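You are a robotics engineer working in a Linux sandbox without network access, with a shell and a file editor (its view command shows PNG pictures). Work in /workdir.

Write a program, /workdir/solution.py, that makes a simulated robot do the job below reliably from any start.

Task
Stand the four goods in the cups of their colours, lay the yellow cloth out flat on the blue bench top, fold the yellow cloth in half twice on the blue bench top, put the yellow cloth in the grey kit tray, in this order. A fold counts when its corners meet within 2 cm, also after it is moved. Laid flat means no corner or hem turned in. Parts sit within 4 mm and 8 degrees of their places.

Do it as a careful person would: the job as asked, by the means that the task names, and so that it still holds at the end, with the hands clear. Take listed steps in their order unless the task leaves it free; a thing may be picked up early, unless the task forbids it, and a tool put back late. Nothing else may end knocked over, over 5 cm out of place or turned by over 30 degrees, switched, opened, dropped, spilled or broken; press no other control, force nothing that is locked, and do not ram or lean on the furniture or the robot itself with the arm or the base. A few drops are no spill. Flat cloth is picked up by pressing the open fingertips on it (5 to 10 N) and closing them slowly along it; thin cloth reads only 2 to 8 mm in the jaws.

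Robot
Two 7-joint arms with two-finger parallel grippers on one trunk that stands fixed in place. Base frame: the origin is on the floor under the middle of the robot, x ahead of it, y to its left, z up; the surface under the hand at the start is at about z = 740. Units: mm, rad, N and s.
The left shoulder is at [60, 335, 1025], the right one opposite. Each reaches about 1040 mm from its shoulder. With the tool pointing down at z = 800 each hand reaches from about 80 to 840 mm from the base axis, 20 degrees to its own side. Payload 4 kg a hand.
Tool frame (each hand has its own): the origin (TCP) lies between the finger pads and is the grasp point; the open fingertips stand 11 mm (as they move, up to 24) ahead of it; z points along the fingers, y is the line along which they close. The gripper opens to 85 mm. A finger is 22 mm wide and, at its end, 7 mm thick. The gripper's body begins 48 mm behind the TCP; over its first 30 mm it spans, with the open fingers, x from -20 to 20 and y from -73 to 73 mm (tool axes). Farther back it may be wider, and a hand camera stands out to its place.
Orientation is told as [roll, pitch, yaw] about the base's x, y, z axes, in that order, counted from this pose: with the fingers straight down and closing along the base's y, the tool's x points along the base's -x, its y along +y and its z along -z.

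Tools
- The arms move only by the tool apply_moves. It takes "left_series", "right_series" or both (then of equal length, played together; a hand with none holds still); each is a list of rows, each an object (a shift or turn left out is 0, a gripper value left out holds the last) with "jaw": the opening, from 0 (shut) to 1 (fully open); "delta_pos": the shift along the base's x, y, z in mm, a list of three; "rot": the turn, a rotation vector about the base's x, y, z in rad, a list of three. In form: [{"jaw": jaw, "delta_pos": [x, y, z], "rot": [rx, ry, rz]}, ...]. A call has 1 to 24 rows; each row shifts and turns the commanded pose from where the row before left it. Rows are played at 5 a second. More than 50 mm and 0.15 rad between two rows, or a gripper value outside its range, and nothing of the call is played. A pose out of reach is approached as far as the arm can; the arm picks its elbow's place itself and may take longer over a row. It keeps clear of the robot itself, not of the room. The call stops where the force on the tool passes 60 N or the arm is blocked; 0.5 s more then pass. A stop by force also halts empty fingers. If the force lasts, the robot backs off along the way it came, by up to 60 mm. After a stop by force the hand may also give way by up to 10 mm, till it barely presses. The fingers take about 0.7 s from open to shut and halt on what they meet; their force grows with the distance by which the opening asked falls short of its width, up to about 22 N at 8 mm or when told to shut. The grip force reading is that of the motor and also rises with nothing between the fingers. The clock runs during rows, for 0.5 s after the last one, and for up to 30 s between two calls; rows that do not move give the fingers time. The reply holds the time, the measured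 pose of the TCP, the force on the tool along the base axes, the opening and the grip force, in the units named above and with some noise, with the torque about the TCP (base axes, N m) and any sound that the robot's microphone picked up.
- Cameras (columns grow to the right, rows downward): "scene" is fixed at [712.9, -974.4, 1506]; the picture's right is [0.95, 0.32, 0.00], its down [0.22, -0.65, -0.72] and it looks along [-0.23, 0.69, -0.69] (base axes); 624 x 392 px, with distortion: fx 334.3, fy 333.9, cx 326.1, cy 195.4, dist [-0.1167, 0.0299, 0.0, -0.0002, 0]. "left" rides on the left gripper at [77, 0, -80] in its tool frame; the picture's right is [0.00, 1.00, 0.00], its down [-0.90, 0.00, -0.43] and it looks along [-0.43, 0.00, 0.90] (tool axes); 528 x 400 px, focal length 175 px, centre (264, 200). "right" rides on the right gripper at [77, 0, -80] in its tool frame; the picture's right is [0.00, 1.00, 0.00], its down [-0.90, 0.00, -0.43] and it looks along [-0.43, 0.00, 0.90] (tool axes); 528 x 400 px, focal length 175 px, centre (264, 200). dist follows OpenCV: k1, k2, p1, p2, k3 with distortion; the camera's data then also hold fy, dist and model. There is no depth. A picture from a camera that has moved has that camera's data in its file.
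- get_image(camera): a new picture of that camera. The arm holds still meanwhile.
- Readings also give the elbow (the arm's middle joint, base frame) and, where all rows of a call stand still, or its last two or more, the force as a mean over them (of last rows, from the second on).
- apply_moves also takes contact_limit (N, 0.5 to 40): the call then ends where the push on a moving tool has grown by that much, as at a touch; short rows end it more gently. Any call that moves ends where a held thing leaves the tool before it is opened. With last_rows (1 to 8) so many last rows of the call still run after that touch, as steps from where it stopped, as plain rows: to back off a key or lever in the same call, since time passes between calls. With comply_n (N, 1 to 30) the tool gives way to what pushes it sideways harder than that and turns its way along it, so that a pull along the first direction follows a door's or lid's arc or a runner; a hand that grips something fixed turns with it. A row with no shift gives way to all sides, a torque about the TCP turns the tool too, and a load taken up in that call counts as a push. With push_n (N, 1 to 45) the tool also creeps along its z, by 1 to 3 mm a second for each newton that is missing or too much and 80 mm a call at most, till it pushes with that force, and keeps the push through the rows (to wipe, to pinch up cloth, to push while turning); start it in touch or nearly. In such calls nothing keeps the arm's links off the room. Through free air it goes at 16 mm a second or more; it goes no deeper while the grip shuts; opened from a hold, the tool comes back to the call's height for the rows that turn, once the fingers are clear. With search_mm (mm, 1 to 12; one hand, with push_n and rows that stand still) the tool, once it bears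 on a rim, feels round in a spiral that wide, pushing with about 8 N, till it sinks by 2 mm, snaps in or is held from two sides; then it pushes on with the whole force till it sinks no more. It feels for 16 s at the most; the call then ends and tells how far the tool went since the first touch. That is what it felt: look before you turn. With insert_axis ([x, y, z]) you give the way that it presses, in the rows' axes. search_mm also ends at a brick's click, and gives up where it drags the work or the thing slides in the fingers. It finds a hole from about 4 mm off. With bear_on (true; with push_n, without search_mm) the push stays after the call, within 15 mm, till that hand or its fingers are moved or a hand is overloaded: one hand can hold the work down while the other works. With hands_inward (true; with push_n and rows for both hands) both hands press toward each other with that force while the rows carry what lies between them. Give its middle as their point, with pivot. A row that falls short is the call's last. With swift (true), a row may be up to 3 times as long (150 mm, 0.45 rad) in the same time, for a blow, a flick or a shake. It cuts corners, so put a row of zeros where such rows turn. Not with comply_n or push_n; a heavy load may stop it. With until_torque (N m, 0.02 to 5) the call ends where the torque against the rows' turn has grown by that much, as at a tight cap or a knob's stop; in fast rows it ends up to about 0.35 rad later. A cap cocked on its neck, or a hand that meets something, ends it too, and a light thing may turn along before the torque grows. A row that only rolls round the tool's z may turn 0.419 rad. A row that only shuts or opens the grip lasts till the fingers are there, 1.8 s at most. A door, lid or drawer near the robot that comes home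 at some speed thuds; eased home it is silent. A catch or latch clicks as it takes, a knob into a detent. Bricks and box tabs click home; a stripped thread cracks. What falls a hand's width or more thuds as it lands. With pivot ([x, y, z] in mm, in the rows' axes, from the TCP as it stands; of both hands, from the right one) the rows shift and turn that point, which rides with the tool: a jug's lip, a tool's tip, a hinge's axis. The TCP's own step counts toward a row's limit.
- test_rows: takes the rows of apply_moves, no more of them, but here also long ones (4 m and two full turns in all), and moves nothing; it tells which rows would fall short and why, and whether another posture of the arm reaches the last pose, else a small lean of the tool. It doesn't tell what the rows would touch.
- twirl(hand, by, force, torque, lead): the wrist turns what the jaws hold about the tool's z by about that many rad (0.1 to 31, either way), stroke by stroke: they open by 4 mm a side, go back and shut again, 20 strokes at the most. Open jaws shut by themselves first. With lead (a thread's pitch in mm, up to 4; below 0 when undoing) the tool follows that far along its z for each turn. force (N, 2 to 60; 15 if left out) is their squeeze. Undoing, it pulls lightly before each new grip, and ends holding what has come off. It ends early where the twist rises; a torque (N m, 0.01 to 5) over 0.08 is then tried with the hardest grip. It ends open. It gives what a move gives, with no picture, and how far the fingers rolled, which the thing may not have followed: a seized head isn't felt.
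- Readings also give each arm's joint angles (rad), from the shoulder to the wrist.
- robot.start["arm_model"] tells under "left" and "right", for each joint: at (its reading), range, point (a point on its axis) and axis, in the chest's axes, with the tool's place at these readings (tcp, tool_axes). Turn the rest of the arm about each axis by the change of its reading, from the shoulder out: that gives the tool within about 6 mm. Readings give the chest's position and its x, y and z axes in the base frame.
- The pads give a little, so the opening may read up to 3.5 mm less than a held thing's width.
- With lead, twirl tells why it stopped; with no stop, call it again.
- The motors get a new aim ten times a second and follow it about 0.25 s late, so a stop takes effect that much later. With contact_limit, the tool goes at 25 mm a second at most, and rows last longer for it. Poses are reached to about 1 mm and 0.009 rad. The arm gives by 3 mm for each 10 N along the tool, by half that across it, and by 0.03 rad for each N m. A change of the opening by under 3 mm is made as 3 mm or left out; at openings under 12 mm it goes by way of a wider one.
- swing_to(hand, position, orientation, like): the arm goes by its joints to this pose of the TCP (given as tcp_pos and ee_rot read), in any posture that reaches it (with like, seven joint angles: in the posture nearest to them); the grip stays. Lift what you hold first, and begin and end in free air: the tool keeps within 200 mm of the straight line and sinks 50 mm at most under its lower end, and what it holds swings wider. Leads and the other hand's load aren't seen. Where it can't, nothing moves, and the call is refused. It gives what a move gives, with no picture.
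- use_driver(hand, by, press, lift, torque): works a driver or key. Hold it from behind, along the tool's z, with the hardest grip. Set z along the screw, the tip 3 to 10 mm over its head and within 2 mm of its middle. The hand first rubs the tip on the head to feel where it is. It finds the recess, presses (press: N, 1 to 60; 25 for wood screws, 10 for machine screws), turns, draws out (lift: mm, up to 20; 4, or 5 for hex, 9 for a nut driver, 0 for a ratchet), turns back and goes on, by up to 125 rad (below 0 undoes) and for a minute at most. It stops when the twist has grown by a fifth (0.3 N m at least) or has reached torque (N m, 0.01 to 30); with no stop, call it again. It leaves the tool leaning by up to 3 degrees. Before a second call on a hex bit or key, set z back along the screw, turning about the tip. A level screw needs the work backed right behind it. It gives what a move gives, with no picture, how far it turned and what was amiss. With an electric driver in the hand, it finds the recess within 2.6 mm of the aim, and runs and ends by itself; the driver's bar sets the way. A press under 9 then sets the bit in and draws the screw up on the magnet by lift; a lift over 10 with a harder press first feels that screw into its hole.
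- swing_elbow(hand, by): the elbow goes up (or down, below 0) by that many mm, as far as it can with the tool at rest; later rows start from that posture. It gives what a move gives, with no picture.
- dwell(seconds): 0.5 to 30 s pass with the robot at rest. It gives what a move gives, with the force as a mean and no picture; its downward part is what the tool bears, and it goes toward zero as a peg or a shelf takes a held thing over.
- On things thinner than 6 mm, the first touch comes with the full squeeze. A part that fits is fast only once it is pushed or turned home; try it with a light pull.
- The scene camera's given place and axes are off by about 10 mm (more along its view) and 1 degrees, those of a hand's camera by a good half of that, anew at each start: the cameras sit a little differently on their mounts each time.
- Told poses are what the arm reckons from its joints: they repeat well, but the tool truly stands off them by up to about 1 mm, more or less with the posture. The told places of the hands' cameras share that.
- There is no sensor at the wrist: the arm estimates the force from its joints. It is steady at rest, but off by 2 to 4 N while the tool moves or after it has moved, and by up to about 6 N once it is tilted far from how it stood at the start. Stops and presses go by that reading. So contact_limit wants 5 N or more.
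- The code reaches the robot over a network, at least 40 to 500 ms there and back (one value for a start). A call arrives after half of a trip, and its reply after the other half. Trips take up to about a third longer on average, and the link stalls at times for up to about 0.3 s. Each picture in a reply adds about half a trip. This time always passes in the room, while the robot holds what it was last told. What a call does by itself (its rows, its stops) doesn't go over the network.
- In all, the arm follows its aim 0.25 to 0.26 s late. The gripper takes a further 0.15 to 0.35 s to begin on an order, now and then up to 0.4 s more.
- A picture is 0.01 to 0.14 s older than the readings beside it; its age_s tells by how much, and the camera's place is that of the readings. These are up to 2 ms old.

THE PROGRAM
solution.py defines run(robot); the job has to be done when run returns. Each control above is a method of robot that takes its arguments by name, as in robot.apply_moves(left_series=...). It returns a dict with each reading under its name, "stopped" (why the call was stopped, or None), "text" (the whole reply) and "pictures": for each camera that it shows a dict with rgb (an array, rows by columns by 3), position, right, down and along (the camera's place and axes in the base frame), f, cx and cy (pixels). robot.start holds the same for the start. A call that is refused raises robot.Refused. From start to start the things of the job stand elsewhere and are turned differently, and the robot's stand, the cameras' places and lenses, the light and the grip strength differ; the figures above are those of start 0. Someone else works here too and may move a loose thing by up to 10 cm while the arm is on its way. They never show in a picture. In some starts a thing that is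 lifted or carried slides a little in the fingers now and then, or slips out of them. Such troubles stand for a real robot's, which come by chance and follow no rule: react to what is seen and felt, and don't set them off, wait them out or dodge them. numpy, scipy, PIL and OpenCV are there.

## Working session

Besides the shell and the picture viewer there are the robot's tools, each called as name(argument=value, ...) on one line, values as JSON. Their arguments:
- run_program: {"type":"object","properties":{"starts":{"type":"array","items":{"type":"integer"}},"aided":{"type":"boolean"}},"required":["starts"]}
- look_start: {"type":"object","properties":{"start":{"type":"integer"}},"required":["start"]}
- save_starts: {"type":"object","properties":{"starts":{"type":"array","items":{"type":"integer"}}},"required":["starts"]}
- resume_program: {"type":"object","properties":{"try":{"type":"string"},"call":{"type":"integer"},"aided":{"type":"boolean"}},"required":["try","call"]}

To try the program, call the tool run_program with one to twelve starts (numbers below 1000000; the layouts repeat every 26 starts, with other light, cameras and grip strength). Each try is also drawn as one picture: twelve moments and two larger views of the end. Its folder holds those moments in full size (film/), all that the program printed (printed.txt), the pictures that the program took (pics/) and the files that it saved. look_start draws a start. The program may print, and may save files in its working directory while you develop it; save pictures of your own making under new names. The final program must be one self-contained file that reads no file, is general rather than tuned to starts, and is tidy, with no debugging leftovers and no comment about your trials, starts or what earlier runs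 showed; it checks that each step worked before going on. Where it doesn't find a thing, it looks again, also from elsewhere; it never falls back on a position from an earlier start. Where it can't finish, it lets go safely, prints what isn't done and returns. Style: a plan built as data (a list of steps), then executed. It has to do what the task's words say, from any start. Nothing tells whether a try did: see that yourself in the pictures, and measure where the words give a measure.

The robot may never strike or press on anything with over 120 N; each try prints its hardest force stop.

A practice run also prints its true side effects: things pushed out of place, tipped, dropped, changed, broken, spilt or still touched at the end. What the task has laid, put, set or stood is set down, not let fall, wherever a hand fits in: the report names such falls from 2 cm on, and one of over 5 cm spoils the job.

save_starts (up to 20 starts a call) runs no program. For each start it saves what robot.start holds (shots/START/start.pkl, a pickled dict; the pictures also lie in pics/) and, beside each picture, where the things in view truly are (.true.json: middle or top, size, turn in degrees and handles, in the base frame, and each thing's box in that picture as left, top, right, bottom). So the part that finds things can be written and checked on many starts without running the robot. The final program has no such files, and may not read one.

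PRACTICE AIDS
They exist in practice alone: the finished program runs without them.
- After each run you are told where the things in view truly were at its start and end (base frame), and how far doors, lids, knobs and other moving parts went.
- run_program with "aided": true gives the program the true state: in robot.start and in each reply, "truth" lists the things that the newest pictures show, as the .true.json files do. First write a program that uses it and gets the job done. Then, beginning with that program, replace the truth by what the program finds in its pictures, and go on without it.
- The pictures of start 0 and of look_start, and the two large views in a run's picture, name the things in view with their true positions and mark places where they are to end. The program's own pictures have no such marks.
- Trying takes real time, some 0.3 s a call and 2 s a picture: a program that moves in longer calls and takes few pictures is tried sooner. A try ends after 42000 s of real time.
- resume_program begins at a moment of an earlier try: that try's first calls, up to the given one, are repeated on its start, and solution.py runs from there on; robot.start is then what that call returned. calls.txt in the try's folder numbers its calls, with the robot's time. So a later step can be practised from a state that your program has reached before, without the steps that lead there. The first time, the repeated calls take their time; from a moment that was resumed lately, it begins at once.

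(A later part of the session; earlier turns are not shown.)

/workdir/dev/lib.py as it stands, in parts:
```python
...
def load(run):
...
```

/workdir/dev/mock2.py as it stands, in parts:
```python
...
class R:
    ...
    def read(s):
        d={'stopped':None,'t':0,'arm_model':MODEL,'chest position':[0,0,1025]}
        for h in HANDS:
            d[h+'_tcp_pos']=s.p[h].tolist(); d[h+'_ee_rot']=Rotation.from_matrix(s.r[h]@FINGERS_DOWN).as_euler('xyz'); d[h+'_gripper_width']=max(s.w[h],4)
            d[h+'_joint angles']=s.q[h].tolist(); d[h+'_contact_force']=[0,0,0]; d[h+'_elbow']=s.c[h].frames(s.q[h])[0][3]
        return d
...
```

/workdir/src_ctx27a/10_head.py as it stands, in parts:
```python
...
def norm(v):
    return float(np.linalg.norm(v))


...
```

```bash
cd /workdir && cat src/73_smooth.py
```

```text
# ---------------------------------------------------------------- smoothing the cloth with the fingertips

# By how much a corner falls short of a right angle's tip, at most, if it lies flat, and if only its tip stands up.
SHARP, UPRIGHT = 5.0, 7.0


def stroke_poses(hand, way, yaw):
    """Poses of one orientation with the shut fingertips just above the places along a way."""
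    rot = max((reaching(hand, at(xy, BENCH_Z), yaw) for xy in way), key=slant).rot
    return [Pose(at(xy, BENCH_Z + 5) - rot[:, 2] * fingertip(0.0), rot, 0.0) for xy in way]


def stroke_options(job, hand, way):
    """The hand's poses along a way at its three best yaws, as (comfort, poses)."""
    options = []
    for twist in np.arange(8) * np.pi / 4:
        poses = stroke_poses(hand, way, heading(way[-1] - way[0]) + twist)
        comfort = min(30.0, 3 * clearance(job, poses), *(ease(hand, pose.pos, pose.rot) for pose in poses))
        options.append((comfort - 6 * abs(np.cos(twist)) - 25 * slant(poses[0]) - 100 * (comfort < 0), poses))
    return sorted(options, key=lambda option: -option[0])[:3]


def plan_strokes(job, ways):
    """Share two ways out to the hands and turn each hand as suits it best. Returns the comfort and the poses."""
    options = []
    for order in itertools.permutations(ways):
        choices = [stroke_options(job, hand, way) for hand, way in zip(HANDS, order)]
        for (first, left), (second, right) in itertools.product(*choices):
            pairs = [dict(zip(HANDS, poses)) for poses in zip(left, right)]
            gap = min(map(arm_gap, pairs + [hovering(pairs[0]), hovering(pairs[-1])]))
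            options.append((first + second + min(gap, 20) - 100 * (gap < 0), {"left": left, "right": right}))
    return max(options, key=lambda option: option[0])


def start_stroke(job, way, push):
    """Touch the cloth at the start of a way with the shut fingertips of the hand that suits it best. Returns that hand
    and its poses along the way at the height of the touch."""
    comfort, hand, poses = max(((comfort - 20 * arm_cost, hand, poses) for arm_cost, hand in enumerate(HANDS)
                                for comfort, poses in stroke_options(job, hand, way)), key=lambda option: option[0])
    if comfort < -50:
        return None, []
    debug_stroke({hand: poses}, push)
    approach(job, {hand: poses[0]})
    job.go({hand: Pose(), "rows": 3}, push_n=push)
    return hand, [pose._replace(pos=pose.pos + job.arms.pos(hand) - poses[0].pos) for pose in poses]


def end_stroke(job, poses):
    job.go({**{hand: Pose(job.arms.pos(hand) + 40 * UP) for hand in poses}, "step": 20}, hovering(poses))
    look_at_cloth(job)


def tug(job, k):
    """Press a fingertip on the very tip of the cloth's corner k and draw it outward, which opens a pleat behind it."""
    outline = job.cloth
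    outward = unit(outline.frame[k] - outline.middle)
    tip = outline.points[np.argmax(outline.points @ outward)]
    hand, poses = start_stroke(job, [tip - 2 * outward, outline.frame[k] + 14 * outward], 4.0)
    if hand:
        job.go({hand: poses[1], "step": 8}, push_n=4.0)
        end_stroke(job, {hand: poses[1]})


def brush(job, k):
    """Sweep a fingertip outward just above the cloth's corner k, which turns a flap on top of it out,
    and press that flat."""
    corner, gap = job.cloth.frame[k], job.cloth.corner_gaps[k]
    hand, poses = start_stroke(job, [corner + depth * unit(job.cloth.middle - corner) for depth in (2 * gap + 28, 12, 2)], 3.0)
    if hand:
        start, end, tip = (Pose(pose.pos + 3 * UP) for pose in poses)
        job.go({hand: start}, {hand: end, "step": 8})
        job.go({hand: tip, "rows": 4}, push_n=5.0)
        end_stroke(job, {hand: poses[2]})


def plan_unhook(job, hinge, outward, opening):
    """The hand that best pinches a flap at its hinge, and its poses: open, shut, and along an arc over the cloth."""
    def comfort(option):
        hand, poses = option
        return (min(30.0, 3 * clearance(job, poses), roll_room(hand, poses), *(ease(hand, pose.pos, pose.rot) for pose in poses))
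                - 60 * slant(poses[0]) - 10 * (hand == "right"))

    def poses_for(hand, yaw):
        rot = max((reaching(hand, tip, yaw, level=True) for tip in tips), key=slant).rot
        return [Pose(tip - rot[:, 2] * fingertip(jaw), rot, jaw) for tip, jaw in zip(tips, [opening] + [0.0] * 7)]

    tips = [at(hinge - (opening / 2 - 1) * outward, BENCH_Z + 5)]
    tips += [at(hinge - 55 * (1 - np.cos(angle)) * outward, BENCH_Z + 5 + 48 * np.sin(angle)) for angle in np.linspace(0, 3.0, 7)]
    option = max(((hand, poses_for(hand, heading(outward) + way * np.pi / 2)) for hand in HANDS for way in (1, -1)), key=comfort)
    return option if comfort(option) > -45 else (None, [])


def unhook(job, k):
    """Take the crease out of a small flap on top of the cloth's corner k by bending it the other way: sweep the flap up
    between the fingers, peel the corner back by it, press it down there and lay it out again."""
    outward = unit(job.cloth.frame[k] - job.cloth.middle)
    hinge = job.cloth.frame[k] + ((job.cloth.points - job.cloth.frame[k]) @ outward).max() * outward
    hand, poses = plan_unhook(job, hinge, outward, norm(job.cloth.frame[k] - hinge) + 16)
    if not hand:
        return
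    debug_stroke({hand: poses})
    approach(job, {hand: poses[0]}, {hand: poses[-1]})
    job.go({hand: Pose(), "rows": 5}, push_n=push_reading(job, [hand], 3.0))
    offset = (job.arms.pos(hand)[2] + 2.5 - poses[0].pos[2]) * UP
    start, shut, *arc = (pose._replace(pos=pose.pos + offset) for pose in poses)
    job.go(*({hand: Pose(start.pos + share * (shut.pos - start.pos), None, (1 - share) * start.jaw)}
             for share in np.linspace(0, 1, 5)), {"rows": 4})
    debug_look(job, hand, "hook1")
    job.go(*({hand: pose, "step": 15} for pose in arc))
    job.go({hand: Pose(), "rows": 6}, push_n=push_reading(job, [hand], 6.0))
    job.go(*({hand: pose, "step": 15} for pose in arc[::-1] + [Pose(shut.pos + at(6 * outward, 3.0))]))
    open_hands(job, {hand: 14 * outward}, 20.0)
    look_at_cloth(job)


def corner_spot(outline, k, depth):
    """The place nearest to the frame's corner k that lies this deep inside the outline."""
    corner = outline.frame[k % 4]
    grid = corner + np.stack(np.meshgrid(*[np.arange(-120.0, 121, 3)] * 2), -1).reshape(-1, 2)
    for xy in grid[np.argsort(np.linalg.norm(grid - corner, axis=1))]:
        if outline.depth(xy) >= depth:
            return xy
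    return outline.middle


def plan_tow(job, outline, k):
    """Poses for both hands that draw the cloth away by the corners of side k, or None if there is no room for it."""
    first, second = (corner_spot(outline, k + j, 15.0) for j in (0, 1))
    edge = unit(second - first)
    outward = -across(edge)
    wider = np.clip((CLOTH - 35 - norm(second - first)) / 2, 0, 10) * edge
    for distance in (90.0, 65.0, 40.0):
        if cloth_room(job, outline.frame[[k, (k + 1) % 4]] + distance * outward).min() > -12:
            comfort, poses = plan_strokes(job, [[xy, xy + distance / 2 * outward + side * wider, xy + distance * outward + side * wider]
                                               for xy, side in ((first, -1), (second, 1))])
            if comfort > -50:
                return poses
    return None


def tow(job, k):
    """Press the shut fingertips on the corners of side k and draw the cloth along, which straightens all that trails."""
    arms, poses = job.arms, plan_tow(job, job.cloth, k)
    if not poses:
        return
    debug_stroke(poses)
    approach(job, {hand: path[0] for hand, path in poses.items()})
    job.go({**{hand: Pose() for hand in HANDS}, "rows": 3}, push_n=4.5)
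    shifts = {hand: arms.pos(hand) - path[0].pos for hand, path in poses.items()}
    job.go(*({**{hand: Pose(path[k].pos + shifts[hand]) for hand, path in poses.items()}, "step": 12} for k in (1, 2)), push_n=4.5)
    job.cloth_place = job.cloth.middle + (poses["left"][-1].pos - poses["left"][0].pos)[:2]
    end_stroke(job, {hand: path[-1] for hand, path in poses.items()})


def is_square(outline):
    """Whether the outline is the cloth's whole square, with no hem turned in."""
    debug("square?", outline.spread, outline.sides, outline.corner_gaps, outline.raggedness)
    return outline.spread > 0.97 and outline.sides.min() > CLOTH - 11 and outline.raggedness < 5 + 0.7 * outline.corner_gaps.max()


def shortfall(job, k):
    """By how much the cloth's corner k is blunt; unless it plainly is, look at it closely."""
    if job.cloth.corner_gaps[k] > 14:
        return job.cloth.corner_gaps[k]
    xy = np.minimum(job.cloth.frame[k], [job.bench.far - 100, job.bench.left - 170])
    job.shift(with_parked({"left": overhead(xy, 240)}))
    gap = bluntness(job.look("left"), job.cloth, k)
    debug_corner(job, k, gap)
    return gap


def open_corner(job, way):
    """Work on the corner that lies in a direction until it is sharp, repeating a remedy only while things improve.
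    Returns by how much it stays blunt."""
    before = {}
    while True:
        k = job.cloth.corner_toward(way)
        gap = shortfall(job, k)
        tip = np.argmax(job.cloth.points @ (job.cloth.frame[k] - job.cloth.middle))
        pointed = minimum_filter1d(job.cloth.angles(10.0), 5, mode="wrap")[tip] < 2.25
        suits = {tug: pointed and unhook not in before, brush: gap > 14, unhook: 6.5 < gap < 24}
        remedy = next((each for each in suits if suits[each] and gap < before.get(each, np.inf) - 2), None)
        if not remedy or not SHARP < gap < 36:
            return gap
        before[remedy] = gap
        remedy(job, k)


def smooth_cloth(job, direction, tolerance):
    """Tow the cloth against the direction of its lay, to the sides and forward while that may help, and open its
    corners. Returns the directions of the corners that stay turned in, or None if it needs another lay anyway."""
    for _ in range(2):
        for way, least in zip((-direction, across(direction), -across(direction), direction), (0.72, 0.85, 0.88, 0.9)):
            if is_square(job.cloth) or job.cloth.spread < least:
                break
            k = job.cloth.side_toward(way)
            if job.cloth.corner_gaps[[k, (k + 1) % 4]].max() < 26:
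                tow(job, k)
        if job.cloth.spread < 0.91 or job.cloth.corner_gaps.max() > 36:
            return None
        blunt = [way for way in job.cloth.frame - job.cloth.middle if open_corner(job, way) > tolerance]
        if blunt or is_square(job.cloth):
            return blunt
    return None
```

```bash
cd /workdir && cat > dev/t_f1.py <<'EOF'
# offsets of the upper half's corners against the lower half's (out from crease 1, out along it, up): near end | far end, through the stages
import sys,glob,pickle,re,numpy as np
for n in sys.argv[1:]:
 for d in sorted(glob.glob('/workdir/runs/%s_*'%n)):
    L=pickle.load(open(d+'/log.pkl','rb'))
    def tr(i):
        for e in L[i::-1]:
            for t in e[1].get('truth') or []:
                if 'own_corners' in t: return t
    st={}
    for line in open(d+'/dbg.txt'):
        m=re.match(r'## (?:res )?(folded|turned|stowed|under|fed|taken|pinched|down|out|up) call (\d+)',line)
        if not m: continue
        t=tr(min(int(m[2]),len(L)-1)); c=np.array(t['own_corners']); D=np.linalg.norm(c[:,None]-c,axis=2).max()
        if m[1]=='folded' and D>150: st={}
        if D>150 or m[1]=='down': st[m[1]]=t
        if m[1]!='folded' or D>150 or 'pinched' not in st: continue
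        st['fold2']=t
        c=np.array(st['under']['own_corners']); near=np.argsort(c[:,0])[:2]; far=np.argsort(c[:,0])[2:]
        # halves: neighbours in the corner order
        pairs=[(a,b) for a in near for b in far if (a-b)%2]
        z=[np.mean([np.array(st[k]['own_corners'])[list(p),2].sum() for k in st if k in('folded','turned','under','fed')]) for p in pairs]
        lo,up=[pairs[i] for i in np.argsort(z)]; out=[]
        for k in ('folded','under','pinched','fold2'):
            c=np.array(st[k]['own_corners']); cen=np.array(st[k]['centre'][:2])
            if k!='fold2':
                ax=c[lo[1],:2]-c[lo[0],:2]; ax/=np.linalg.norm(ax); o=np.array([ax[1],-ax[0]]); o*=np.sign(o@(c[:,:2].mean(0)-cen))
            s=''
            for e in (0,1):
                v=c[up[e]]-c[lo[e]]; s+=' %3d,%3d,%3d'%(round(v[:2]@o),round(v[:2]@ax*(1 if e or k=='fold2' else -1)),round(v[2]))
            out.append(s)
        print(d[-3:],' |'.join(out),'  => %d'%D,'call',m[2])
EOF
python3 dev/t_f1.py 108 104 102
```

```text
178    6, -9,  2   3,  7,  2 |   8, -7, 10   3,  8,  2 |   4,-13,  8   3,  8,  2 |   8,-12,  5   2,  7,  2   => 15 call 342
182    3,  3,  4   1, -1,  6 |   2,  5,  4   1, -1,  6 |   5, 21, -3   2, -1,  7 |  -1, 14, -6   2,  0,  3   => 14 call 262
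182    3, -4,  0   2,  1,  2 |   3, -5,  0   1,  2,  2 |   3, -4,  4   1,  2,  2 |   4, -5,  3   1,  2,  2   => 9 call 464
183   -1, -2,  1   3, -7,  3 |   0,  2,  8   5, -6,  4 |   1,  0,  2   2, -7,  4 |   3,-10, -7   3, -6,  2   => 24 call 462
184    1, -1,  5   1, -7,  3 |   1,  1,  6   2, -8,  3 |   4, 12, -1   1, -8,  3 |  -5,  8,-10   2, -7,  2   => 19 call 295
184   -2, -1,  8 -15, -6, 10 |  -1, -1,  8 -15, -6, 10 |  -6,-24,  6 -14, -8, 10 |   3,-16,-14 -13, -8,  7   => 23 call 515
185    2,  0,  2   2, -4,  8 |   1,  1,  2   3, -3,  8 |   3,  1,  4   3, -4,  8 |   4, -4, -1   4, -2,  4   => 11 call 296
185    7,-11,  9   2,  8,  1 |   8,-11,  9   2,  8,  1 |   6,-16,  9   2,  8,  2 |   6,-13,  3   1,  7,  0   => 17 call 523
186   -1,  1,  5   4,-13,  2 |   0,  1,  2   4,-12,  2 |   1,  2,  2   4,-14,  2 |   1, -2, -3   4,-10,  1   => 11 call 250
186    0,  5,  4   5, -3,  5 |   0,  5,  5   7, -3,  5 |   3,  4,  2   6, -4,  4 |   2,  2, -9   5, -2,  0   => 13 call 480
187    3,  3,  1   3, -4,  6 |   3,  3,  2   3, -4,  6 |   4,  6,  2   3, -4,  6 |  -1,  3, -1   4, -4,  2   => 11 call 233
187    1,  5,  9   6, -6,  2 |   3,  4,  9   7, -6,  2 |   5,  4,  4   7, -6,  2 |   6, -3, -8   7, -4,  1   => 12 call 517
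188    3, -6, 11   4, -5,  4 |   2, -5, 11   4, -6,  4 |   5, -1,  5   5, -6,  4 |   4, -5, -8   6, -5, -1   => 12 call 287
188    3,  2,  2   0, -4, 11 |   5,  6,  5   0, -3, 11 |   5, -6,  7   0, -3, 11 |   3, -2, -2   0, -1,  7   => 11 call 576
189    7, -5,  0   5,  1,  2 |   8,-10,  1   6, -1,  2 |   5, -7,  6   5,  0,  2 |   6, -6, -1   4,  0,  1   => 11 call 317
189   12,  3, -4   8, -2,  6 |   9, -1,  0   8, -2,  6 |  14, -1, 10   9, -3,  6 |  12, -5, -3   8, -1,  7   => 20 call 573
190    0, -3,  4   1,  0,  1 |   0, -1,  9   1, -1,  1 |   0, -4,  3   1,  0,  1 |   7, -8, -7   1,  1,  1   => 18 call 354
191   -2,  1, 20  -3, -6,  2 |   0,  5, 26  -2, -6,  2 |  15, 13,  8  -1, -6,  2 |  14,  3,-17  -1, -6,  2   => 24 call 433
192   -6, -2,  5   4, -4,  1 |  -5, -2,  3   4, -4,  1 |  -3, -2,  0   2, -5,  1 |  -6, -4, -8   2, -3,  1   => 15 call 376
170    2, -2,  3   6, -9,  8 |  12, 11,  8   6, -8,  8 |  14,  6,  9   6, -8,  9 |  11,  4, -9   7, -6,  6   => 15 call 445
171    5, -5,  1   3, -2,  1 |   5, -7,  0   4, -4,  2 |   3, -5,  6   2, -3,  1 |   2, -5, -1   4, -2,  1   => 24 call 427
172    5, -7,  2   2,  1,  2 |   2,-10,  5   1,  0,  2 |   2, -5,  4   2,  1,  2 |   4, -8,  4   2,  1,  2   => 9 call 247
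173   -3, -3, 11   5, -1,  0 |  -3, -3,  8   5, -2,  0 |   4, 11,  0   5, -1,  0 |   0,  2, -9   5, -2,  0   => 11 call 261
174    0, -4, 23   5, -2,  3 |   0, -2, 20   5, -1,  3 |   6, -3,  6   4, -3,  4 |   9, -9, -1   4, -2,  3   => 17 call 276
175   -1, -5, 11   3, -3,  1 |  -1, -3, 12   3, -3,  0 |   1,  0,  2   3, -3,  0 |   2, -5,-18   2, -2,  1   => 20 call 457
176    3, -2,  4   3,  1,  1 |   2, -3,  4   3,  0,  1 |   2, -2,  3   3,  0,  1 |   1, -9,  1   2,  0,  2   => 18 call 279
177   -1,  2,  1   1, -1,  8 |   1,  3,  2   2, -1,  8 |   1,  1,  3   2, -1,  8 |   3, -2, -3   1,  1,  2   => 14 call 257
179    6,  4,  3   2, -2,  2 |   6,  4,  5   5, -3,  2 |   7,  2,  7   3, -3,  2 |  13, -8, -4   4, -1,  2   => 15 call 314
180  -13, -9, 21   4,  0,  7 | -15,-10, 17   3,  0,  7 | -15,-11, -6   3,  0,  7 |  -8,-17, -9   4, -1,  2   => 21 call 406
181    2, -2,  1   2, -2,  1 |   2, -2,  3   2, -1,  0 |   1, -2,  3   2, -1,  0 |   2, -5,  0   2, -2,  1   => 12 call 244
135    3, -4,  7   1, -2,  8 |   2, -4,  8   2, -1,  8 |   4, 12,  0   1, -1,  8 |   3,  2,-10   1, -2,  3   => 12 call 444
136    2, -6,  1   6, -4,  0 |   4, -5,  2   7, -4, -1 |   2, -3,  4   6, -4, -1 |   5, -8,  1   6, -3,  0   => 11 call 364
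137    7,  2,  1   6, -6,  3 |   8,  0,  1   6, -7,  3 |   9,  1,  7   7, -7,  3 |   4,  4, -2   7, -6,  3   => 9 call 285
139   -7, -2, -1  -5,  3,  4 | -13,-13, -7  -6,  3,  4 | -21,-17,-12  -6,  3,  4 | -20,-12,  7  -7,  4,  3   => 24 call 351
140    2,  5,  2   2, -5,  0 |   2,  3,  1   2, -5,  0 |   7,  2,  6   1, -5,  0 |   7,  2, -3   2, -4,  1   => 13 call 465
144    2,  1,  1   8, -3, 11 |   2,  0,  1   8, -3, 11 |   5, 15, -1   8, -3, 11 |   2,  6, -2   6,  0,  5   => 13 call 267
146    4, -5, -2   3,  3,  2 |   5, -6, -2   2,  3,  2 |   3, -6,  5   3,  3,  2 |   4,-10,  2   3,  4,  2   => 14 call 407
150    8,  0,  3   0, -1,  2 |   8,  0,  4   0, -1,  2 |   7, -3,  7   0,  0,  2 |   7, -4,  1   0, -1,  1   => 8 call 426
153   -2, -6,  0  -2,  5, -1 |  -1, -6,  0  -2,  5, -1 |  -6,-18,  1  -2,  5, -1 |   0,-12,  2  -2,  2,  0   => 12 call 258
```

```bash
cd /workdir && cat > dev/t_e.py <<'EOF'
# per-layer corner offsets (out from crease 1, out from crease 2, up); layers in their true order on the bench, bottom first: t_e.py NNN..
import sys,glob,pickle,re,numpy as np
rows={}; KS=('fold2','near','down','stowed')
def flush(d,st,order):
    if 'fold2' not in st: return
    out=[]
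    for k in KS:
        if k not in st: continue
        c=np.array(st[k]['own_corners'])[order]; tray=k in('down','stowed')
        if tray and 'stowed' not in st: continue
        ref=st['stowed'] if tray else st[k]
        u=np.array(ref['own_corners']).mean(0)[:2]-ref['centre'][:2]; a=np.arctan2(u[1],u[0]); s=(np.pi/4,-np.pi/4) if tray else (-np.pi/4,np.pi/4)
        A=np.array([[np.cos(a+x),np.sin(a+x)] for x in s])
        r=np.c_[(c[:,:2]-c[:,:2].mean(0))@A.T,c[:,2]-(744 if tray else 740)]; rows.setdefault(k,[]).append(r)
        out.append('%2d:'%np.linalg.norm(c[:,None]-c,axis=2).max()+' '.join('%3d,%3d,%2d'%tuple(np.round(x)) for x in r))
    print(d[-3:],' |'.join(out))
for n in sys.argv[1:]:
 for d in sorted(glob.glob('/workdir/runs/%s_*'%n)):
    L=pickle.load(open(d+'/log.pkl','rb'))
    def tr(i):
        for e in L[i::-1]:
            for t in e[1].get('truth') or []:
                if 'own_corners' in t: return t
    st={}; order=None
    for line in open(d+'/dbg.txt'):
        m=re.match(r'## hold (\d+) (\{.*?\}).* fold ',line)
        if m:
            flush(d,st,order); st={}; g=eval(m[2]); l,r=np.array(g['left'][:2]),np.array(g['right'][:2]); c=np.array(tr(int(m[1]))['own_corners'])[:,:2]
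            e=l-r; upper=e[0]*(c-r)[:,1]-e[1]*(c-r)[:,0]>0
        m=re.match(r'## (?:res )?(folded|near|stowed|under|down)(?: bench)? call (\d+)',line)
        if not m: continue
        t=tr(min(int(m[2]),len(L)-1)); c=np.array(t['own_corners']); D=np.linalg.norm(c[:,None]-c,axis=2).max()
        if m[1]=='under' and D>150: near=c[:,0]<np.median(c[:,0]); order=np.argsort(np.where(near,3-upper,upper))
        if D<150: st['fold2' if m[1]=='folded' else m[1]]=t
    flush(d,st,order)
for f in (np.median,np.std): print('   ',' |'.join('   '+' '.join('%3d,%3d,%2d'%tuple(np.round(x)) for x in f(rows[k],0)) for k in KS if k in rows))
EOF
python3 dev/t_e.py 108; python3 dev/t_e.py 102 104 | cut -c1-52
```

```text
178 15:  0, -4, 5   2,  3, 7   3, -5,11  -5,  7, 6 |13: -1, -4, 4   2,  2, 6   3, -5,11  -5,  6, 7 |18:  2, -8,34   5,  1,40  -1,  0,38  -5,  7,43 |12: -2, -7, 7   0,  4, 8   0,  0, 3   2,  4, 1
182 14:  0, -3, 1   2, -3, 4  -2, 10, 1  -1, -4, 7 |15:  0, -3, 1   3, -4, 4  -2, 11, 1  -1, -4, 7 |16:  0, -9,43   3, -1,36  -1,  6,50  -1,  4,34 |23: -4, -5,13  -1, -2, 5  -4, 12, 4   9, -6, 2
182  9: -3, -4, 1  -2, -2, 3   5,  0, 4   1,  5, 1 | 9: -3, -3, 1  -1, -2, 2   5,  1, 3   0,  5, 1 |11: -2, -5,40  -2, -2,41   3,  2,43   1,  5,44 |12: -6, -1, 9  -4,  0, 8   5,  2,11   6, -1, 8
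183 24: -7, -1, 1  -3, -7, 3   6, -1,13   3,  9,20 |21: -8, -5, 1  -4,-10, 2   5, 10, 1   8,  4,10 |22: -2, -6,42  -1, -8,39  -2,  9,54   6,  4,48 |26: -9, -3,10  -7, -4, 6   0, 13, 1  16, -6, 2
184 19: -7,  4, 3  -5, -3, 5   3,  3, 2   8, -4,12 |20: -7,  3, 3  -6, -3, 4   3,  5, 1  10, -6, 9 |25: -7,  2,42  -6,  1,40   2,  4,44  12, -7,29 |34:-12,  3, 7 -11,  4, 5   3,  5, 9  19,-12, 2
184 23:  4,  9, 1 -10,  2, 8   4,-13, 6   2,  3,20 |24:  3, 10, 1 -10,  3, 8   4,-14, 4   3,  2,21
185 11: -3, -3, 1   1, -5, 5   3,  2, 7  -1,  6, 8 |11: -3, -3, 1   1, -4, 5   3,  2, 7  -1,  5, 8 |16:  0, -5,39   2, -6,37   4,  3,43  -5,  7,45 |16: -1, -3,15  -1, -4, 6   3,  4, 1  -1,  4, 1
185 17: -1, -7, 1   0,  0, 1   3, -3, 8  -2, 10, 5 |14: -2, -6, 1  -2,  0, 1   4, -2, 7   0,  8, 6
186 11: -5,  4, 1  -1, -6, 2   3,  0, 1   2,  2, 4 |11: -6,  4, 1  -1, -6, 3   3,  1, 1   3,  2, 5 |11:  0, -2,44  -1, -5,40   1,  3,46   0,  5,45 |17: -6,  0,13  -2, -3, 7   1,  4, 5   7, -1, 1
186 13: -3, -4, 1   3, -6, 1   1,  6, 1  -1,  4,10 |12: -3, -3, 1   3, -6, 1   1,  6, 1   0,  3, 8 |15: -1, -4,39   2, -5,37   2,  4,49  -4,  6,44 |18: -2, -6,12  -1, -4,11  -4, 12, 9   7, -1, 2
187 11: -5, -2, 1  -1, -6, 3   2,  5, 6   3,  2, 7 |11: -5, -2, 1  -1, -5, 3   2,  5, 6   3,  2, 7 |11:  0, -3,42  -3, -5,40   2,  4,46   2,  4,45 |20: -8,  1, 9  -7, -2, 5   3,  4, 3  12, -2, 1
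187 12: -6, -2, 1   1, -5, 2   5,  2, 1  -1,  5, 9 |12: -6, -1, 1   1, -6, 2   5,  3, 1   1,  3, 8
188 12: -5,  1, 3   2, -4, 2   3,  0, 2  -1,  4,10 |10: -5,  1, 3   1, -4, 2   3,  0, 2   1,  3, 9 |11: -2, -2,41   1, -5,38   3,  1,42  -2,  6,43 |16: -5,  1, 8  -4, -3, 8   1,  7, 7   8, -5, 1
188 11: -1,  1, 1  -1,  0, 8   2, -2,10  -1,  0,12 |11: -2,  1, 1  -1,  0, 8   3, -1,10   0, -1,12
189 11: -5, -1, 1  -1, -1, 2   6, -2, 2   0,  4, 3 |12: -6, -1, 1  -1,  0, 2   6, -2, 1   2,  2, 2 | 7: -3, -3,38  -1,  0,40   2,  0,38   1,  2,40 |16: -9, -3, 9  -4,  4, 6   6, -2, 4   6,  0, 3
189 20: -3, -6, 1   5, -7, 8   5,  4, 8  -7, 10,11 |19: -4, -7, 1   4, -9, 7   4,  8, 4  -4,  8,10 |28:  2, -9,36   8, -9,35  -1,  9,51  -9,  9,50 |21: -7, -7,11  -1, -7, 6  -2, 13, 3   9,  2, 4
190 18:  0, -3, 1   1, -2, 2   3, -2,10  -3,  6,17 |18: -1, -2, 1   0, -1, 2   2, -1,10  -2,  4,18 |16: -3, -8,33   3, -3,35   3,  2,38  -3,  8,38 |16: -3, -8,14  -1,  1,11   2,  5, 6   2,  2, 1
191 24:  4,  3, 1   2, -3, 3   4,  1, 3 -10, -2,20 |23:  3,  3, 1   2, -3, 3   4,  2, 2 -10, -3,20
192 15:  0, -4, 1   2, -7, 2  -4,  4, 1   2,  7, 9 |15: -1, -3, 1   2, -7, 2  -4,  4, 1   3,  6,10 |15:  3, -3,22   4, -2,22  -7,  1,33   0,  3,31 |14: -2, -4,11   0, -5, 7  -3,  6, 5   4,  4, 1
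        -3, -2, 1   1, -3, 3   3,  0, 4  -1,  4, 9 |    -3, -2, 1   0, -4, 3   3,  2, 2   0,  3, 8 |    -1, -5,40   1, -4,38   2,  3,44  -1,  5,44 |    -5, -3,10  -2, -3, 6   1,  5, 4   7, -1, 2
         3,  4, 1   3,  3, 2   2,  5, 4   4,  4, 6 |     3,  4, 1   3,  3, 2   2,  5, 3   4,  4, 5 |     2,  3, 6   4,  3, 5   3,  3, 6   5,  4, 6 |     3,  3, 2   3,  4, 2   3,  5, 3   5,  4, 2
135 12:  0,  0, 1   1, -2, 4   1,  2, 3  -2,  0,13 |
136 11: -3,  0, 2   3, -3, 2   3, -2, 8  -3,  5, 7 |
137  9: -2,  1, 1   4, -5, 4   1,  4, 3  -3,  0, 5 |
139 24:  0, -3, 7   7, -7, 4   7, 10, 7 -14, -1,14 |
140 13:  2, -2, 2   3, -6, 3   1,  5, 1  -6,  3, 4
144 13: -5, -2, 1   1, -1, 6   3,  5, 9   1, -1,11 |
146 14: -1, -4, 1   1,  1, 3   2, -4,13  -2,  7,11 |
150  8:  2,  0, 1   2, -1, 2   2, -1, 4  -5,  3, 3 |
153 12: -3,  0, 1  -1, -2, 1   2,  7, 6   1, -5, 8 |
170 15: -3,  1, 1   3, -5, 7   6,  3, 7  -6,  0,16 |
171 24:-13,  1, 1  -9, -1, 2  12, -2, 1  10,  2, 2
172  9: -1, -1, 1   1,  0, 3   2, -4, 9  -2,  4, 5 |
173 11: -5,  1, 1   0, -1, 1   2,  2, 1   2, -1,10 |
174 17: -4,  2, 1   0,  1, 4   7, -6,11  -2,  3,12 |
175 20: -1, -1, 1   1, -4, 2   1,  0, 2  -1,  5,20 |
176 18: -6, -5, 1  -3, -5, 3   5,  0, 9   4,  9, 8 |
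177 14: -1, -5, 1  -1, -3, 3   2,  3, 8  -1,  5,11 |
179 15:  0,  0, 1   4,  0, 3   4, -4, 6  -9,  4,10 |
180 21: -1,  0, 1   2, -1, 3  -5, -8, 6   4,  9,15 |
181 12: -2, -3, 4   0, -5, 5   2,  2, 5   1,  7, 5 |
        -2,  0, 1   1, -2, 3   2,  1, 6  -2,  3,10 |
         3,  2, 1   3,  2, 1   3,  4, 3   5,  4, 5 |
```

```bash
cd /workdir && cat > /tmp/x.py <<'EOF'
import sys,io,contextlib
sys.argv=['x','108','104','102']
with contextlib.redirect_stdout(io.StringIO()): exec(open('/workdir/dev/t_e.py').read())
for a in (0,-2,-3,-4,-6):
    out=[]
    for b in (0,-2,-4,-6):
        s=''
        for k in ('fold2','stowed'):
            R=np.array(rows[k]).copy(); R[:,2:,:2]+=[a,b]; D=np.linalg.norm(R[:,:,None]-R[:,None],axis=3).max((1,2))
            s+=' %.1f %2d/%2d/%d'%(D.mean(),(D<17).sum(),(D<20).sum(),len(D))
        out.append(s)
    print(a,' |'.join(out))
EOF
python3 /tmp/x.py
```

```text
0  15.3 26/31/39 20.5 14/17/31 | 14.8 28/32/39 20.1 13/18/31 | 14.7 28/32/39 20.0 11/18/31 | 14.9 30/31/39 20.2 11/18/31
-2  15.4 27/31/39 20.4 14/17/31 | 14.8 28/32/39 20.0 15/18/31 | 14.5 28/33/39 19.9 14/17/31 | 14.7 27/32/39 20.0 12/17/31
-3  15.6 27/31/39 20.5 14/18/31 | 15.0 28/31/39 20.1 15/18/31 | 14.7 27/33/39 20.0 14/18/31 | 14.8 26/32/39 20.1 13/17/31
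-4  15.8 28/30/39 20.7 14/18/31 | 15.2 28/31/39 20.2 13/19/31 | 14.9 26/32/39 20.1 13/18/31 | 15.0 26/33/39 20.3 14/17/31
-6  16.4 25/30/39 21.2 13/16/31 | 15.8 27/30/39 20.7 13/19/31 | 15.5 27/32/39 20.6 13/19/31 | 15.5 26/31/39 20.8 14/17/31
```

```bash
cd /workdir && sed -i "s/'108','104','102'/'108'/" /tmp/x.py && python3 /tmp/x.py
```

```text
0  15.7 12/15/19 19.1  7/ 9/14 | 15.1 13/15/19 18.8  6/10/14 | 14.9 13/15/19 18.7  6/10/14 | 15.1 15/15/19 19.0  6/10/14
-2  15.8 12/15/19 18.1  8/10/14 | 15.1 13/15/19 17.7  8/11/14 | 14.7 13/16/19 17.7  8/10/14 | 14.8 13/15/19 17.9  7/10/14
-3  15.9 12/15/19 17.8  8/10/14 | 15.2 13/15/19 17.4  8/11/14 | 14.8 13/16/19 17.3  8/11/14 | 14.8 13/15/19 17.5  8/10/14
-4  16.1 13/14/19 17.5  8/10/14 | 15.4 13/15/19 17.1  8/11/14 | 15.0 13/15/19 17.0  8/11/14 | 14.9 13/16/19 17.3  9/11/14
-6  16.6 12/14/19 17.2  9/ 9/14 | 15.9 13/14/19 16.6  9/11/14 | 15.5 13/15/19 16.5  9/11/14 | 15.4 13/16/19 16.9  9/11/14
```

```bash
cd /workdir && cat > /tmp/x.py <<'EOF'
import sys,io,contextlib
sys.argv=['x','108']
src=open('/workdir/dev/t_e.py').read().replace("    out=[]\n","    out=[]\n    if 'stowed' in st: print(d[-3:],(np.array(st['stowed']['own_corners'])-st['down']['own_corners'])[order].astype(int).tolist(),'cen',(np.array(st['stowed']['centre'])-st['down']['centre']).astype(int),'rel',(np.array(st['stowed']['own_corners'])-st['stowed']['centre'])[order][:,:2].astype(int).tolist(),st['stowed'].get('size'))\n    return\n")
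exec(src)
EOF
python3 /tmp/x.py
```

```text
178 [[10, -15, -27], [9, -17, -32], [15, -13, -35], [20, -10, -42]] cen [ 5 -3 -8] rel [[79, -56], [82, -66], [82, -62], [84, -66]] None
182 [[7, -22, -30], [7, -17, -31], [8, -24, -46], [21, -7, -32]] cen [ 2 -5 -8] rel [[69, -67], [72, -70], [69, -84], [82, -65]] None
182 [[7, -18, -31], [9, -16, -33], [13, -14, -32], [15, -8, -36]] cen [ 2 -3 -9] rel [[69, -68], [71, -69], [81, -71], [81, -68]] None
183 [[2, -14, -32], [3, -16, -33], [11, -16, -53], [20, -3, -46]] cen [ 3 -1 -8] rel [[59, -73], [61, -73], [67, -90], [84, -72]] None
184 [[3, -19, -35], [3, -22, -35], [9, -19, -35], [15, -15, -27]] cen [ 2 -5 -6] rel [[56, -79], [57, -81], [71, -82], [88, -67]] None
185 [[7, -16, -24], [5, -16, -31], [7, -15, -42], [12, -11, -44]] cen [ 5 -1 -8] rel [[68, -70], [68, -69], [72, -77], [68, -77]] None
186 [[10, -10, -31], [14, -10, -33], [15, -9, -41], [21, -1, -44]] cen [  3   0 -10] rel [[72, -69], [75, -66], [79, -73], [84, -67]] None
186 [[8, -14, -27], [6, -17, -26], [3, -24, -40], [20, -9, -42]] cen [ 4 -2 -9] rel [[72, -64], [73, -66], [70, -82], [81, -69]] None
187 [[9, -18, -33], [12, -17, -35], [18, -14, -43], [26, -8, -44]] cen [  5  -2 -10] rel [[66, -74], [66, -71], [77, -77], [85, -71]] None
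188 [[5, -25, -33], [4, -23, -30], [6, -27, -35], [19, -12, -42]] cen [ 4 -5 -8] rel [[64, -76], [66, -72], [70, -82], [78, -71]] None
189 [[10, -15, -29], [12, -19, -34], [19, -13, -34], [20, -13, -37]] cen [ 5 -1 -8] rel [[66, -67], [71, -74], [81, -68], [81, -70]] None
189 [[4, -11, -25], [4, -10, -29], [11, -13, -48], [31, -3, -46]] cen [ 4  0 -9] rel [[61, -71], [67, -71], [64, -91], [76, -81]] None
190 [[11, -16, -19], [8, -20, -24], [10, -19, -32], [15, -9, -37]] cen [ 2 -3 -8] rel [[77, -54], [80, -62], [83, -66], [83, -63]] None
192 [[3, -9, -11], [4, -7, -15], [12, -14, -28], [11, -11, -30]] cen [ 2  1 -5] rel [[77, -61], [79, -60], [77, -71], [83, -69]] None
    
    
```

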